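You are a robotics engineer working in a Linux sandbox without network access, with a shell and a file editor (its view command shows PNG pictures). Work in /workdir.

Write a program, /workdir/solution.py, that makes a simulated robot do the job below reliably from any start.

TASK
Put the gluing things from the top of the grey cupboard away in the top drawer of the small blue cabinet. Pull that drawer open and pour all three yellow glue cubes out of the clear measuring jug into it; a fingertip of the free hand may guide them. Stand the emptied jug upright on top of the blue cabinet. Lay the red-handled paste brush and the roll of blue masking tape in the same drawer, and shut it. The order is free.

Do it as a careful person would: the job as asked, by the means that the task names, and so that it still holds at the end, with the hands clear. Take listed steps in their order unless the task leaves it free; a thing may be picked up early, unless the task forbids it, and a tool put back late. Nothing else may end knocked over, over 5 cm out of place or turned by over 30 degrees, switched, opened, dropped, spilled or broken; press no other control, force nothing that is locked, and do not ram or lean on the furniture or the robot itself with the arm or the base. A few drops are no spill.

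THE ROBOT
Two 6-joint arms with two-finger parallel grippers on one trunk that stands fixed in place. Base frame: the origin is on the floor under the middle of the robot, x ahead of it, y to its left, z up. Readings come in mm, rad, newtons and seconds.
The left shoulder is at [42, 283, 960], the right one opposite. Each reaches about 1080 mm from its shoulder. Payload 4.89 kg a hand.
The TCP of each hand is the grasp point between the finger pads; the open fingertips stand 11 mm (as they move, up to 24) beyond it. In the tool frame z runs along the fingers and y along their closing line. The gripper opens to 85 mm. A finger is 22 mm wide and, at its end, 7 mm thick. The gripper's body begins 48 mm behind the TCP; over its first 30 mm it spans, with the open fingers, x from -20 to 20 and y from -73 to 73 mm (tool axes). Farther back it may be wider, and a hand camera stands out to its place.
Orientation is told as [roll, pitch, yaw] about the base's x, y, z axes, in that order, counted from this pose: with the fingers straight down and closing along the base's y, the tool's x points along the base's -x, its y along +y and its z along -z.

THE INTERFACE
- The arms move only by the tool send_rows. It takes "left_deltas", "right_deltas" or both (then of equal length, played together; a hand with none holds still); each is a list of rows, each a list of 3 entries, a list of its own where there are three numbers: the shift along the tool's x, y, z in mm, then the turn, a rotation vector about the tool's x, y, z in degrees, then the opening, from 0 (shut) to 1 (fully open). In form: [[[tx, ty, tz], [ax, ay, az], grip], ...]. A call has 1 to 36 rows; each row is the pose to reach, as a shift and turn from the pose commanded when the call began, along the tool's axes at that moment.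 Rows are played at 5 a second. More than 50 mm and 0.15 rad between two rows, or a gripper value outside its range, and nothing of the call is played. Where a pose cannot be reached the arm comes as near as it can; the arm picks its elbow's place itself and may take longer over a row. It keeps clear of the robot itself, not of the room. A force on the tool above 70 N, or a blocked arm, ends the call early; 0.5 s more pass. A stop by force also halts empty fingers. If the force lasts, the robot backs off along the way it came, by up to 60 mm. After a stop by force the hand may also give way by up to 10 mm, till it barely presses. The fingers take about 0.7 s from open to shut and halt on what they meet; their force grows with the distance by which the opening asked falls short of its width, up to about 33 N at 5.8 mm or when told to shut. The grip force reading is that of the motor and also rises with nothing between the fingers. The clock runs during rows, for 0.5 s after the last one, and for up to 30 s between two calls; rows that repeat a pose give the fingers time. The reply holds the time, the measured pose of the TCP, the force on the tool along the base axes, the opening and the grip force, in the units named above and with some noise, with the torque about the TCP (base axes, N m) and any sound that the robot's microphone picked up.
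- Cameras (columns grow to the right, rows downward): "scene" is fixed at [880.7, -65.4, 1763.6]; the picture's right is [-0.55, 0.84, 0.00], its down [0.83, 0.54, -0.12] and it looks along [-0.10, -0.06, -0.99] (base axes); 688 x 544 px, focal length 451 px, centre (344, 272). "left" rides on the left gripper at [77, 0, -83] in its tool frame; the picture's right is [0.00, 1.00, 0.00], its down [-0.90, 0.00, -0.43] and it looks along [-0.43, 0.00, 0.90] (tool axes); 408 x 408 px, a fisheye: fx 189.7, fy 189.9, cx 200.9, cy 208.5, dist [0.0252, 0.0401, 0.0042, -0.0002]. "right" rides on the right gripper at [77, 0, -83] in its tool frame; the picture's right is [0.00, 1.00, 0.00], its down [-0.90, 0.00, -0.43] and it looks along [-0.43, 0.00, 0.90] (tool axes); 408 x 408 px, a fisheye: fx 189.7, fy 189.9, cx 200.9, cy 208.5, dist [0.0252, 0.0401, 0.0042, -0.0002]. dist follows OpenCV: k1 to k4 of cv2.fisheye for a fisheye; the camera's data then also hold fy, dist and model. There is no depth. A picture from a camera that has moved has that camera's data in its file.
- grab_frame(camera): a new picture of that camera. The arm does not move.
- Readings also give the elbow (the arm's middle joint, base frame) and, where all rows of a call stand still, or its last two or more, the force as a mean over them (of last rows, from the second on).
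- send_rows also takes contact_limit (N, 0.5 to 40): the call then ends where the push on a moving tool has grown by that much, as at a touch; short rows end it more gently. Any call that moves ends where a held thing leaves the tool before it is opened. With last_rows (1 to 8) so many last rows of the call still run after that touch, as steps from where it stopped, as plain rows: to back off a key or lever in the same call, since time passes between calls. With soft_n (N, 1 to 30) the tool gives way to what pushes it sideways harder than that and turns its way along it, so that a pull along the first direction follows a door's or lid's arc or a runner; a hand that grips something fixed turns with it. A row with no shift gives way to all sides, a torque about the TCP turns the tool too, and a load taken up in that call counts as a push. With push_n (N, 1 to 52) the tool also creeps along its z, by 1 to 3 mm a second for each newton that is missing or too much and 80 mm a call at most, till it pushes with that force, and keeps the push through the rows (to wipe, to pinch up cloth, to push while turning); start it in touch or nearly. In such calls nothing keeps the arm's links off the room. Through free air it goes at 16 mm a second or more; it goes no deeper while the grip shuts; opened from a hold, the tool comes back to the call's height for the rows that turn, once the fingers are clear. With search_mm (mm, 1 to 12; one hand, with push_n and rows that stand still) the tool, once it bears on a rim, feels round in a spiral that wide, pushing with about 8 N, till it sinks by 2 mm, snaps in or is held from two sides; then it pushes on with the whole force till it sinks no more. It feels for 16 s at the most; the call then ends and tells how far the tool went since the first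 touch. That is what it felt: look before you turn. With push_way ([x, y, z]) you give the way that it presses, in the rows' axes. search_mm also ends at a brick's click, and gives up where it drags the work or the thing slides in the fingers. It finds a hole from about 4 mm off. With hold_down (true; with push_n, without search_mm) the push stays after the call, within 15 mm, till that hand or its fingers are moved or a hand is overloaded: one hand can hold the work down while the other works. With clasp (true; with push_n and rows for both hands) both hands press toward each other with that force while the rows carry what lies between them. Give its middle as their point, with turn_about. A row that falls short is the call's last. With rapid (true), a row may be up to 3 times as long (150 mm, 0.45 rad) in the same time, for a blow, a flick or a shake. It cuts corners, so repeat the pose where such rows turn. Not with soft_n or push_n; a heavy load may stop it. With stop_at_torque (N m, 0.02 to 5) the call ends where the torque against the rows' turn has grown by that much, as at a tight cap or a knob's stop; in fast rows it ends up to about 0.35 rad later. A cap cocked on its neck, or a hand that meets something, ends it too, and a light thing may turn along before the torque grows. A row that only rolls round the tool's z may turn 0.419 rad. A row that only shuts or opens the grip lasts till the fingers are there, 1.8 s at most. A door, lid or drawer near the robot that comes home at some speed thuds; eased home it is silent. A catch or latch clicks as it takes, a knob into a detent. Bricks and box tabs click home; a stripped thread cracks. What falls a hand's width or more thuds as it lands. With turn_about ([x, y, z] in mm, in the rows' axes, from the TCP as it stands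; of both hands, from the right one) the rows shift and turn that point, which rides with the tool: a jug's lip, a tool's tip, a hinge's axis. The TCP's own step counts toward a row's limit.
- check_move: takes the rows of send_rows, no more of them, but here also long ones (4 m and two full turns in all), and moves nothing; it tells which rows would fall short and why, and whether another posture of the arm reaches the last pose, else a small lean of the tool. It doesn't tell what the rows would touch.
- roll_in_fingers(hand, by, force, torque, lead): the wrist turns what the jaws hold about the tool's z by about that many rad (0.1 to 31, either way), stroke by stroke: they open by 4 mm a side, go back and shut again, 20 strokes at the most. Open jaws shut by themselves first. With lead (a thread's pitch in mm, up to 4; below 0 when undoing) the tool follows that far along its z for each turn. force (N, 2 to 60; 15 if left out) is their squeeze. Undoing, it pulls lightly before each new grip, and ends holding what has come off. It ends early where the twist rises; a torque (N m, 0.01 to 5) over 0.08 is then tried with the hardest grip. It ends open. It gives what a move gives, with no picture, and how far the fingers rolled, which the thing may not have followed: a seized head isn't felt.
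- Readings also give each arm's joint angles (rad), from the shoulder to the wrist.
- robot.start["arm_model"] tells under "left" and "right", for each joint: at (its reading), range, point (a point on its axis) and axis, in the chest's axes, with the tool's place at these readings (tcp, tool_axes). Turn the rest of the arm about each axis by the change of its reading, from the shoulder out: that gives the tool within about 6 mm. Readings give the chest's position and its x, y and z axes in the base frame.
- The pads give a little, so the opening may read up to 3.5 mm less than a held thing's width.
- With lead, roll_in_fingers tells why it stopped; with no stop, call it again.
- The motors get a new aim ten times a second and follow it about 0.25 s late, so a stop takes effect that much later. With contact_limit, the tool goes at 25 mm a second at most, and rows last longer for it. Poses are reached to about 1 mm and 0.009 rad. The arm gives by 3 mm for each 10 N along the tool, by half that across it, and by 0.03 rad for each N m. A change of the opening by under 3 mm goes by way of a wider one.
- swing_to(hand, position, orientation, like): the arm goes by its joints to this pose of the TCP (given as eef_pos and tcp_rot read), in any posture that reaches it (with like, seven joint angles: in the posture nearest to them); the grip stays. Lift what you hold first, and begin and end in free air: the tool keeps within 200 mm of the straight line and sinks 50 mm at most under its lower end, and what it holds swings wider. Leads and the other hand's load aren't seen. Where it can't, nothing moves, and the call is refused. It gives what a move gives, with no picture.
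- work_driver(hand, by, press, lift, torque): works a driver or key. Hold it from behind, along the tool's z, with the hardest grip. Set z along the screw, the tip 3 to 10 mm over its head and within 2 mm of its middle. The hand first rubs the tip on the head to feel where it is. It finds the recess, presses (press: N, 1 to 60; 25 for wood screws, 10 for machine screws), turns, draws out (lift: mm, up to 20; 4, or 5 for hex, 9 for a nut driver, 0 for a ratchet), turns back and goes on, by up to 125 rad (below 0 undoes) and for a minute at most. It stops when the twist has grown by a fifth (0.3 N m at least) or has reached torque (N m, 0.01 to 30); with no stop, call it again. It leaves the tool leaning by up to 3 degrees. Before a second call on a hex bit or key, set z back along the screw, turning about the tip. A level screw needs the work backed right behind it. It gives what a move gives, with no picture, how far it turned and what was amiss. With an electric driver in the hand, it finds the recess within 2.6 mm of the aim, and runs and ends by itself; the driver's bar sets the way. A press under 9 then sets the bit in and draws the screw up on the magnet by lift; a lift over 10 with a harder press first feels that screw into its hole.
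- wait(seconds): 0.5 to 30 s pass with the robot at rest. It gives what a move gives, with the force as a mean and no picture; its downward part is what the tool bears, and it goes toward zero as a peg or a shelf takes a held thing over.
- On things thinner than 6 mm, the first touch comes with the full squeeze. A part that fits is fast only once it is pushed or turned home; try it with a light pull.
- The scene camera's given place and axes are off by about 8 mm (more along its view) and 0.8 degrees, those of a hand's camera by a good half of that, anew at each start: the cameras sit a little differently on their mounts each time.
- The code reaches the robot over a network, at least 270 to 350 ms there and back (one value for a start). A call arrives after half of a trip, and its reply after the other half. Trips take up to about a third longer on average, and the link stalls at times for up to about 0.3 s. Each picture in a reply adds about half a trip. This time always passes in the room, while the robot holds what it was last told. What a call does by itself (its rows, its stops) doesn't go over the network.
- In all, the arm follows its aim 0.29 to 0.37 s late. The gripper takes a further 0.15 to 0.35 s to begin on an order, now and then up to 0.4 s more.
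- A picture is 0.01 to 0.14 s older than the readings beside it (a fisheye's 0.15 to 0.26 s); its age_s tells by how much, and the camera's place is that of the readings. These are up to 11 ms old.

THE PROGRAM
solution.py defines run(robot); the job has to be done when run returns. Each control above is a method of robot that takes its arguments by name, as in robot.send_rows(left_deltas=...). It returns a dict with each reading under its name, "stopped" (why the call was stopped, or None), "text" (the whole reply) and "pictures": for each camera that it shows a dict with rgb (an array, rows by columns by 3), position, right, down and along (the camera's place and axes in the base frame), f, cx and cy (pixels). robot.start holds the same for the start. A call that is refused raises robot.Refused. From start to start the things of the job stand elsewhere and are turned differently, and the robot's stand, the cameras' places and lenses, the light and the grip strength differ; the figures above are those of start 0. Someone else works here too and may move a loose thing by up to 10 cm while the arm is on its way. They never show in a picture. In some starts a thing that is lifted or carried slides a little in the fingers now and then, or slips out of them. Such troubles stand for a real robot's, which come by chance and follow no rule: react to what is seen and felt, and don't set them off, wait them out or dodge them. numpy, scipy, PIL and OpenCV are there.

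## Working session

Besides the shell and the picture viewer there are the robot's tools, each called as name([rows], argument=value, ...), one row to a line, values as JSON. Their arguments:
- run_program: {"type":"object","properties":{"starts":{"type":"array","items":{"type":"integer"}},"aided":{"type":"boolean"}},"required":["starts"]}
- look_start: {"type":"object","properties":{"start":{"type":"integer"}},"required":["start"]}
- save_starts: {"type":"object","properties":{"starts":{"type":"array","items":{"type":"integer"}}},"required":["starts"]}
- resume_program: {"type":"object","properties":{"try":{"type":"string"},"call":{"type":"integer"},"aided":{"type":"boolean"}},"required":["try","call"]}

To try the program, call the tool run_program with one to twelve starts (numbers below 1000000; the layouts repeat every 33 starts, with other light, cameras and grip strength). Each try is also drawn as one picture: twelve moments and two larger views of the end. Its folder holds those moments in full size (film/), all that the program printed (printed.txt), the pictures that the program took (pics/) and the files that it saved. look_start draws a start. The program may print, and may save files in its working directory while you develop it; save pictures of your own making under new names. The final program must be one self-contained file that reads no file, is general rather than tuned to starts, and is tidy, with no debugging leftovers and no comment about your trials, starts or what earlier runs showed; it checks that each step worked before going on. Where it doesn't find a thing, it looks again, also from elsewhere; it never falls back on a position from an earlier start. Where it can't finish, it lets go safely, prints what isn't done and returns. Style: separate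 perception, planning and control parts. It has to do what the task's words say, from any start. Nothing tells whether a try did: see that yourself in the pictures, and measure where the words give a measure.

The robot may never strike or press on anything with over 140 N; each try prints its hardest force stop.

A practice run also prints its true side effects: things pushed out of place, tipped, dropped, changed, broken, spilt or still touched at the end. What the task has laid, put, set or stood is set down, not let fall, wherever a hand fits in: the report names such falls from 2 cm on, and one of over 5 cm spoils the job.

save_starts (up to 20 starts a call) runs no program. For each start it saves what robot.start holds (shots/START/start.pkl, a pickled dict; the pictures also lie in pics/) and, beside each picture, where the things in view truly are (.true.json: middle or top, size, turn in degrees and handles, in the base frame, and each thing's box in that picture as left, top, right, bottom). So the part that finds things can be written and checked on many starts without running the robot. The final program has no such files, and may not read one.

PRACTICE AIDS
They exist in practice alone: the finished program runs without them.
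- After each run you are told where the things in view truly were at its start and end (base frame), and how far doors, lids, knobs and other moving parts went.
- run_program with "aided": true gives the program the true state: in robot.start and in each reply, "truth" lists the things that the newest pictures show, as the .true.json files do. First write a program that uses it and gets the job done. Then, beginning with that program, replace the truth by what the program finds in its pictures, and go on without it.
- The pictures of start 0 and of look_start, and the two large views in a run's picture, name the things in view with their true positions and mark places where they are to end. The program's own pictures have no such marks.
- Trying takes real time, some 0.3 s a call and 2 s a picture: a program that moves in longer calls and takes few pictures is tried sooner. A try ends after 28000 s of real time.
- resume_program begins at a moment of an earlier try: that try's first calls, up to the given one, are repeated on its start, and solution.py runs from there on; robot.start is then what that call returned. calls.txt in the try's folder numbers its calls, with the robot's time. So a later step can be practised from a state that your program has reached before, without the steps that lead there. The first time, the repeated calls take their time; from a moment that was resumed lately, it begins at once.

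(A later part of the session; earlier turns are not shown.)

```bash
cd /workdir && ls -la . src dev runs && wc -l src/* && cat src/a_head.py
```

```text
.:
total 40
drwxr-xr-x  8 agent agent 4096 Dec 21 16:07 .
drwxr-xr-x 22 root  root  4096 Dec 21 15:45 ..
drwxr-xr-x  2 agent agent 4096 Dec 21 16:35 dev
drwxr-xr-x  2 agent agent 4096 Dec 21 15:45 pics
drwxr-xr-x  6 agent agent 4096 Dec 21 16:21 runs
drwxr-xr-x 42 agent agent 4096 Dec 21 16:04 shots
-rw-r--r--  1 agent agent 5864 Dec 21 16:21 solution.py
drwxr-xr-x  2 agent agent 4096 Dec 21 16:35 src
drwxr-xr-x  3 agent agent 4096 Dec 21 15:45 start0

dev:
total 7400
drwxr-xr-x 2 agent agent    4096 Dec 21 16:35 .
drwxr-xr-x 8 agent agent    4096 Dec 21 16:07 ..
-rw-r--r-- 1 agent agent    2249 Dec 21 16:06 base0.py
-rw-r--r-- 1 agent agent    2264 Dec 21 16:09 cam.py
-rw-r--r-- 1 agent agent    1435 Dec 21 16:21 kin.py
-rw-r--r-- 1 agent agent 1170508 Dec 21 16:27 m.png
-rw-r--r-- 1 agent agent 2817274 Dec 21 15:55 m1.png
-rw-r--r-- 1 agent agent 3537309 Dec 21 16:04 m2.png
-rw-r--r-- 1 agent agent     782 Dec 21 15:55 mont.py
-rw-r--r-- 1 agent agent    1032 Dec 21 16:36 o1.txt
-rw-r--r-- 1 agent agent     957 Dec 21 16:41 o2.txt
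-rw-r--r-- 1 agent agent    1048 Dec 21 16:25 st.py
-rw-r--r-- 1 agent agent    1692 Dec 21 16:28 t_perc.py
-rw-r--r-- 1 agent agent    1972 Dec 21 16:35 t_plan.py
-rw-r--r-- 1 agent agent     848 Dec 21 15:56 tab.py

runs:
total 24
drwxr-xr-x 6 agent agent 4096 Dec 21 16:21 .
drwxr-xr-x 8 agent agent 4096 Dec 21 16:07 ..
drwxr-xr-x 4 agent agent 4096 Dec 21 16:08 003_start0
drwxr-xr-x 4 agent agent 4096 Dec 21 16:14 004_start0
drwxr-xr-x 4 agent agent 4096 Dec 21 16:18 005_start0
drwxr-xr-x 4 agent agent 4096 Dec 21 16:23 006_start0

src:
total 68
drwxr-xr-x 2 agent agent  4096 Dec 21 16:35 .
drwxr-xr-x 8 agent agent  4096 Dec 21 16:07 ..
-rw-r--r-- 1 agent agent  5017 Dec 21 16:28 a_head.py
-rw-r--r-- 1 agent agent 12983 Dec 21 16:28 b_perception.py
-rw-r--r-- 1 agent agent 33228 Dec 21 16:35 c_planning.py
  147 src/a_head.py
  272 src/b_perception.py
  601 src/c_planning.py
 1020 total
"""Puts the gluing things away in the top drawer of the blue cabinet.

The parts are: geometry, perception (pictures to poses), planning (poses to
collision-free paths) and control (paths to robot calls, and the job itself).
Lengths are in mm, angles in rad, poses are 4x4 matrices in the base frame.
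"""
import itertools
import math
from dataclasses import dataclass, field
from functools import cached_property

import cv2
import numpy as np
from scipy.sparse.csgraph import dijkstra
from scipy.spatial.transform import Rotation

DEG = math.pi / 180
HANDS = ("left", "right")

# Furniture. The cabinet's frame lies on the floor under its middle, x into it.
CABINET_DEPTH, CABINET_WIDTH, CABINET_TOP = 400.0, 280.0, 620.0
CABINET_FRONT = -CABINET_DEPTH / 2
CUPBOARD_TOP = 800.0
CUPBOARD_X, CUPBOARD_Y = (-220.0, 205.0), (-1028.0, -218.0)
WALL_X = 208.0

# The top drawer, shut, in the cabinet's frame.
BAR_X, BAR_Z, BAR_THICKNESS = -240.0, 552.0, 12.0
PANEL_THICKNESS, PANEL_HALF_WIDTH, PANEL_BOTTOM, PANEL_TOP = 15.0, 117.0, 502.0, 596.0
DRAWER_FLOOR, DRAWER_RIM = 516.0, 575.0
DRAWER_HALF_WIDTH, DRAWER_LENGTH = 100.0, 342.0

# Loose things. Their frames lie in the middle of their foot.
TAPE_RADIUS, TAPE_CORE_RADIUS, TAPE_HOLE_RADIUS, TAPE_HEIGHT = 56.0, 41.0, 38.0, 25.0
# Brush: x runs from the handle to the bristles; (x, half width) along the handle.
BRUSH_HANDLE = ((-110, 0), (-105, 9), (-95, 13), (-80, 14.5), (-60, 13), (-35, 9.5),
                (-20, 12), (0, 19), (18, 24.5))
BRUSH_FERRULE_END, BRUSH_END, BRUSH_HALF_WIDTH, BRUSH_HEIGHT = 56.0, 110.0, 25.5, 17.0
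# Jug: x runs from the handle to the spout.
JUG_HEIGHT, JUG_RIM_RADIUS, JUG_FOOT_RADIUS, JUG_LIP = 145.0, 60.0, 50.0, 76.0
STRAP_X, STRAP_WIDTH, STRAP_THICKNESS, STRAP_BOTTOM, STRAP_TOP = -95.0, 22.0, 9.5, 32.0, 136.0
CUBE_SIDE, CUBE_HEIGHT, CUBE_COUNT = 32.0, 24.0, 3

# Gripper.
FULL_OPENING, PAD_HALF_WIDTH, PAD_LENGTH = 85.0, 11.0, 37.0


class Setback(Exception):
    """A step did not work out; the text tells which."""


# ======================================================================
# Geometry
# ======================================================================

def shift(x=0.0, y=0.0, z=0.0):
    """Translations; the arguments may be arrays."""
    x, y, z = np.broadcast_arrays(x, y, z)
    poses = np.tile(np.eye(4), x.shape + (1, 1))
    poses[..., :3, 3] = np.stack([x, y, z], -1)
    return poses


def turn(axis, angle):
    """Rotations about "x", "y" or "z"; the angle may be an array."""
    angle = np.asarray(angle, float)
    i, j = {"x": (1, 2), "y": (2, 0), "z": (0, 1)}[axis]
    poses = np.tile(np.eye(4), angle.shape + (1, 1))
    poses[..., i, i] = poses[..., j, j] = np.cos(angle)
    poses[..., j, i], poses[..., i, j] = np.sin(angle), -np.sin(angle)
    return poses


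def level(x, y, z, yaw):
    """Upright poses."""
    return shift(x, y, z) @ turn("z", yaw)


def inverse(poses):
    return np.linalg.inv(poses)


def transform(poses, points):
    """Carries points (..., m, 3) from the frames poses (..., 4, 4) to the base."""
    return np.asarray(points, float) @ np.swapaxes(poses[..., :3, :3], -1, -2) + poses[..., None, :3, 3]


def place_of(poses):
    return poses[..., :3, 3]


def yaw_of(poses):
    return np.arctan2(poses[..., 1, 0], poses[..., 0, 0])


def wrapped(angle):
    return (angle + math.pi) % (2 * math.pi) - math.pi


def unit(vectors):
    return vectors / (np.linalg.norm(vectors, axis=-1, keepdims=True) + 1e-9)


def dot(a, b):
    return (a * b).sum(-1)


def grid(*axes):
    """All combinations of the values given, one to a row."""
    return np.stack(np.meshgrid(*axes, indexing="ij"), -1).reshape(-1, len(axes)).astype(float)


def span(low, high, step):
    """Values from low to high, both included, at most step apart."""
    return np.linspace(low, high, max(1, math.ceil(abs(high - low) / step)) + 1)


def circle(radius, z, count):
    angles = np.arange(count) * 2 * math.pi / count
    return np.stack([radius * np.cos(angles), radius * np.sin(angles), np.full(count, z)], -1)


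def gap(a, b):
    """Distance and angle between two poses."""
    angle = Rotation.from_matrix(a[:3, :3].T @ b[:3, :3]).magnitude()
    return float(np.linalg.norm(place_of(a) - place_of(b))), float(angle)


def straight(a, b, step, step_angle=0.1):
    """Poses on the straight way from a (left out) to b."""
    distance, angle = gap(a, b)
    count = max(1, math.ceil(distance / step), math.ceil(angle / step_angle))
    parts = np.arange(1, count + 1)[:, None] / count
    rotation = Rotation.from_matrix(a[:3, :3].T @ b[:3, :3]).as_rotvec()
    poses = np.tile(np.eye(4), (count, 1, 1))
    poses[:, :3, :3] = a[:3, :3] @ Rotation.from_rotvec(parts * rotation).as_matrix()
    poses[:, :3, 3] = place_of(a) + parts * (place_of(b) - place_of(a))
    return poses


def fingertip(width):
    """How far the fingertips stand beyond the TCP at this opening."""
    return math.sqrt(57.2 ** 2 - (width / 2 - 5.1) ** 2) - 32.3


FINGERS_DOWN = turn("y", math.pi)
```

```bash
cd /workdir && cat src/b_perception.py
```

```text
# ======================================================================
# Perception
# ======================================================================

def ramp(values, low, high):
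    return np.clip((values - low) / (high - low), 0, 1).astype(np.float32)


class Camera:
    """One picture, with its projection and its maps of colour evidence (0 to 1)."""

    def __init__(self, picture, offset=(0.0, 0.0, 0.0)):
        self.rgb = np.asarray(picture["rgb"], np.float32)
        self.axes = np.array([picture["right"], picture["down"], picture["along"]], float)
        self.position = np.array(picture["position"], float) + np.asarray(offset) @ self.axes
        self.focal = np.array([picture["f"], picture.get("fy", picture["f"])], float)
        self.centre = np.array([picture["cx"], picture["cy"]], float)
        self.distortion = picture["dist"] if picture.get("model") == "fisheye" else None

    def project(self, points):
        local = (points - self.position) @ self.axes.T
        if self.distortion is None:
            scale = 1 / np.maximum(local[..., 2], 1e-3)
        else:
            radius = np.hypot(local[..., 0], local[..., 1]) + 1e-9
            angle = np.arctan2(radius, local[..., 2])
            scale = angle * np.polyval([*self.distortion[::-1], 1], angle ** 2) / radius
        return self.centre + self.focal * local[..., :2] * scale[..., None]

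    def sample(self, image, points):
        """Values of a map where these base points appear; 0 outside the picture."""
        pixels = np.clip(self.project(points), -9, 9999).astype(np.float32)
        flat = pixels.reshape(-1, pixels.shape[-2], 2)
        parts = [cv2.remap(image, flat[k:k + 30000], None, cv2.INTER_LINEAR) for k in range(0, len(flat), 30000)]
        return np.concatenate(parts).reshape(pixels.shape[:-1])

    @cached_property
    def _logs(self):
        """Logarithms of the three channels, with the colour cast taken out."""
        logs = np.log(cv2.GaussianBlur(self.rgb, (0, 0), 0.7) + 8)
        tint = logs - logs.mean(-1, keepdims=True)
        greyish = (np.ptp(logs, axis=-1) < 0.25) & (self.rgb.mean(-1) > 70)
        if greyish.sum() > 2000:
            logs = logs - np.median(tint[greyish], axis=0)
        return np.moveaxis(logs, -1, 0)

    @cached_property
    def brightness(self):
        return self._logs.mean(0).astype(np.float32)

    @cached_property
    def blue(self):
        r, g, b = self._logs
        return ramp(np.minimum(b - r - 0.12, 1.6 * (b - g - 0.08)), 0.05, 0.45)

    @cached_property
    def red(self):
        r, g, b = self._logs
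        return ramp(np.minimum(r - g, r - b) - np.maximum(g - b - 0.15, 0), 0.2, 0.7)

    @cached_property
    def yellow(self):
        r, g, b = self._logs
        return ramp(g - b - 1.5 * np.abs(r - g - 0.06), 0.1, 0.3)


class Outline:
    """Points on a thing's edges. Each counts where just one of its two faces is seen."""

    def __init__(self, points, tangents, outward, first, second):
        self.points, self.tangents, self.outward, self.first, self.second = (
            np.array(part, float) for part in np.broadcast_arrays(points, tangents, outward, first, second))

    def __add__(self, other):
        return Outline(*(np.concatenate(pair) for pair in zip(vars(self).values(), vars(other).values())))

    @staticmethod
    def edge(points, first, second):
        first, second = np.broadcast_arrays(np.asarray(first, float), np.asarray(second, float))
        return Outline(points, np.cross(first, second), first + second, first, second)

    @staticmethod
    def border(corners, normal, step):
        """A flat patch; its corners run anticlockwise about the normal, the last side is left open."""
        corners, normal = np.array(corners, float), np.array(normal, float)
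        parts = []
        for a, b in zip(corners[:-1], corners[1:]):
            count = max(1, round(np.linalg.norm(b - a) / step))
            points = a + (np.arange(count)[:, None] + 0.5) / count * (b - a)
            parts.append(Outline(points, unit(b - a), np.cross(unit(b - a), normal), normal, -normal))
        return sum(parts[1:], parts[0])

    @staticmethod
    def box(low, high, step):
        """The upper and the upright edges of a box."""
        bounds, axes, parts = np.array([low, high], float), np.eye(3), []
        for along in range(3):
            i, j = (along + 1) % 3, (along + 2) % 3
            for a, b in itertools.product((0, 1), repeat=2):
                if (i, a) == (2, 0) or (j, b) == (2, 0):
                    continue
                marks = span(bounds[0, along], bounds[1, along], step)
                points = (bounds[a, i] * axes[i] + bounds[b, j] * axes[j]
                          + (marks[:-1] + marks[1:])[:, None] / 2 * axes[along])
                parts.append(Outline.edge(points, (2 * a - 1) * axes[i], (2 * b - 1) * axes[j]))
        return sum(parts[1:], parts[0])

    def _seen_from(self, camera, poses):
        """For each pose and point: whether it counts, and a step of one pixel outward."""
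        view = transform(inverse(poses), camera.position[None]) - self.points
        counts = (dot(view, self.first) > 0) != (dot(view, self.second) > 0)
        across = unit(np.cross(self.tangents, view))
        across *= np.sign(dot(across, self.outward))[..., None]
        return counts, across * np.linalg.norm(view, axis=-1, keepdims=True) / camera.focal[0]

    def contrast(self, camera, image, poses, pixels=0.0, width=0.0):
        """Mean of inside minus outside, taken this many pixels plus mm from the outline."""
        counts, across = self._seen_from(camera, poses)
        across = pixels * across + width * unit(across)
        inside = camera.sample(image, transform(poses, self.points - across))
        outside_points = transform(poses, self.points + across)
        framed = camera.sample(np.ones_like(image), outside_points) > 0.99
        steps = np.clip(inside - camera.sample(image, outside_points), -1, 1)
        return (steps * counts * framed).sum(-1) / np.maximum(counts.sum(-1), 1)


def climb(score, start, steps, rounds=3):
    """Searches ever finer grids for the values with the best score; gives both."""
    best, steps = np.array(start, float), np.array(steps, float)
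    offsets = grid(*[np.arange(-2, 3)] * len(best))
    for _ in range(rounds):
        values = best + offsets * steps
        scores = score(values)
        best, steps = values[np.argmax(scores)], steps / 2.5
    return best, float(scores.max())


def climb_level(score, pose, step, step_angle, rounds=3):
    """Like climb, for the place and yaw of an upright thing."""
    def poses(values):
        return pose @ level(values[..., 0], values[..., 1], 0, values[..., 2])
    best, value = climb(lambda values: score(poses(values)), (0, 0, 0), (step, step, step_angle), rounds)
    return poses(best), value


def hand_camera_offset(picture, tool):
    """Where a hand's camera truly sits, from the pads of its open fingers (camera axes)."""
    camera = Camera(picture)
    tip, sides = fingertip(FULL_OPENING), []
    for side in (-1, 1):
        corners = [(-1, tip - PAD_LENGTH), (-1, tip), (1, tip), (1, tip - PAD_LENGTH)][::side]
        sides.append(Outline.border([(x * PAD_HALF_WIDTH, side * FULL_OPENING / 2, z) for x, z in corners],
                                    (0, side, 0), 1.5))
    pads = sides[0] + sides[1]

    def score(offsets):
        poses = shift(*(-offsets @ camera.axes).T) @ tool
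        return pads.contrast(camera, -2 * camera.brightness, poses, pixels=1.5)

    offsets = grid(*[span(-12, 12, 1.5)] * 3)
    offset, value = climb(score, offsets[np.argmax(score(offsets))], (0.7, 0.7, 0.7), 2)
    return offset if value > 0.25 else np.zeros(3)


class Area:
    """A level rectangle in some frame, onto which pictures are laid out like a map."""
    CELL = 2.5

    def __init__(self, frame, xs, ys, z):
        self.frame, self.xs, self.ys, self.z = frame, xs, ys, z
        self.x, self.y = np.arange(*xs, self.CELL), np.arange(*ys, self.CELL)

    def map(self, camera, image, height):
        points = transform(self.frame, grid(self.x, self.y, [self.z + height]))
        return camera.sample(image, points.reshape(len(self.x), len(self.y), 3))

    def pose(self, row, column, yaw=0.0):
        return self.frame @ level(self.xs[0] + row * self.CELL, self.ys[0] + column * self.CELL, self.z, yaw)

    def contains(self, pose, margin=0.0):
        x, y, z = place_of(inverse(self.frame) @ pose)
        return (self.xs[0] + margin <= x <= self.xs[1] - margin and self.ys[0] + margin <= y <= self.ys[1] - margin
                and abs(z - self.z) < 40)

    def match(self, layers, reach, yaws=(0.0,)):
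        """Best pose and score for pairs of a map and a function that weighs places on the thing."""
        marks = np.arange(-round(reach / self.CELL), round(reach / self.CELL) + 1) * self.CELL
        x, y = np.meshgrid(marks, marks, indexing="ij")
        best = (-np.inf, None)
        for yaw in yaws:
            along, across = x * math.cos(yaw) + y * math.sin(yaw), y * math.cos(yaw) - x * math.sin(yaw)
            total = 0
            for image, weigh in layers:
                kernel = weigh(along, across).astype(np.float32)
                total = total + cv2.filter2D(image, -1, kernel / kernel.clip(0).sum(), borderType=cv2.BORDER_CONSTANT)
            row, column = np.unravel_index(np.argmax(total), total.shape)
            if total[row, column] > best[0]:
                best = (float(total[row, column]), self.pose(row, column, yaw))
        return best[1], best[0] / len(layers)


def cabinet_outline(step):
    return Outline.box((CABINET_FRONT, -CABINET_WIDTH / 2, 60), (-CABINET_FRONT, CABINET_WIDTH / 2, CABINET_TOP), step)


def refine_cabinet(cameras, pose):
    """The cabinet's pose near the one given, and how well its outline fits."""
    outline = cabinet_outline(20)
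    for step, angle, pixels, width in ((10, 2 * DEG, 1, 14), (3, 0.7 * DEG, 2, 3), (1, 0.3 * DEG, 1.5, 0)):
        pose, value = climb_level(
            lambda poses: sum(outline.contrast(c, c.blue, poses, pixels, width) for c in cameras) / len(cameras),
            pose, step, angle, 2)
    return pose, value


def find_cabinet(cameras):
    """The pose of the blue cabinet, its front toward the robot, or None."""
    floor = Area(np.eye(4), (0, 1500), (-1200, 1200), CABINET_TOP)
    blue = sum(floor.map(camera, camera.blue, 0) for camera in cameras)
    seed, _ = floor.match([(blue, lambda x, y: np.hypot(x, y) < CABINET_WIDTH / 2)], CABINET_WIDTH / 2)
    x, y, yaw = grid(span(-200, 200, 25), span(-200, 200, 25), np.arange(-90, 90, 9) * DEG).T
    poses = seed @ level(x, y, -CABINET_TOP, yaw + math.atan2(seed[1, 3], seed[0, 3]))
    outline = cabinet_outline(110)
    scores = sum(outline.contrast(camera, camera.blue, poses, width=30) for camera in cameras)
    pose, value = refine_cabinet(cameras, poses[np.argmax(scores)])
    if dot(pose[:3, 0], place_of(pose)) < 0:
        pose = pose @ turn("z", math.pi)
    return pose if value > 0.08 else None


def find_tape(camera, area):
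    """The pose of the roll of tape lying on this area, or None."""
    def weigh(x, y):
        radius = np.hypot(x, y)
        return (1.0 * (abs(radius - 48.5) < 7.5) - 1.0 * (abs(radius - 31) < 8) - 0.45 * (abs(radius - 78) < 6))

    pose, value = area.match([(area.map(camera, camera.blue, TAPE_HEIGHT), weigh)], 85)
    if value < 0.3:
        return None
    radial = circle(1, 0, 48)
    core = circle(TAPE_CORE_RADIUS, TAPE_HEIGHT, 48)[::-1]
    outline = (Outline.edge(circle(TAPE_RADIUS, TAPE_HEIGHT, 48), (0, 0, 1), radial)
               + Outline.edge(circle(TAPE_RADIUS, 0, 48), (0, 0, -1), radial)
               + Outline.border([*core, core[0]], (0, 0, 1), 6))
    best, value = climb(lambda xy: outline.contrast(camera, camera.blue, pose @ shift(*xy.T), 1.5, 1), (0, 0), (3, 3))
    return pose @ shift(*best) if value > 0.25 else None


def brush_half_width(x):
    return np.interp(x, *zip(*BRUSH_HANDLE, (BRUSH_END, BRUSH_HALF_WIDTH)), left=-99, right=-99)


def find_brush(camera, area):
    """The pose of the brush lying on this area, or None."""
    shoulder = BRUSH_HANDLE[-1][0]

    def weigh(x, y):
        handle = (abs(y) < brush_half_width(x)) & (x < shoulder)
        around = (abs(y) < 38) & (x > BRUSH_HANDLE[0][0] - 15) & (x < shoulder + 20)
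        return 1.0 * handle - 0.6 * (around & ~handle)

    red = area.map(camera, camera.red, BRUSH_HEIGHT / 2)
    pose, value = area.match([(red, weigh)], 130, np.arange(0, 360, 6) * DEG)
    if value < 0.3:
        return None
    corners = [(x, -y, BRUSH_HEIGHT / 2) for x, y in BRUSH_HANDLE]
    corners += [(x, y, BRUSH_HEIGHT / 2) for x, y in BRUSH_HANDLE[::-1]]
    outline = Outline.border(corners, (0, 0, 1), 4)
    pose, value = climb_level(lambda poses: outline.contrast(camera, camera.red, poses, 1.5, 3), pose, 2, 2 * DEG)
    return pose if value > 0.25 else None
```

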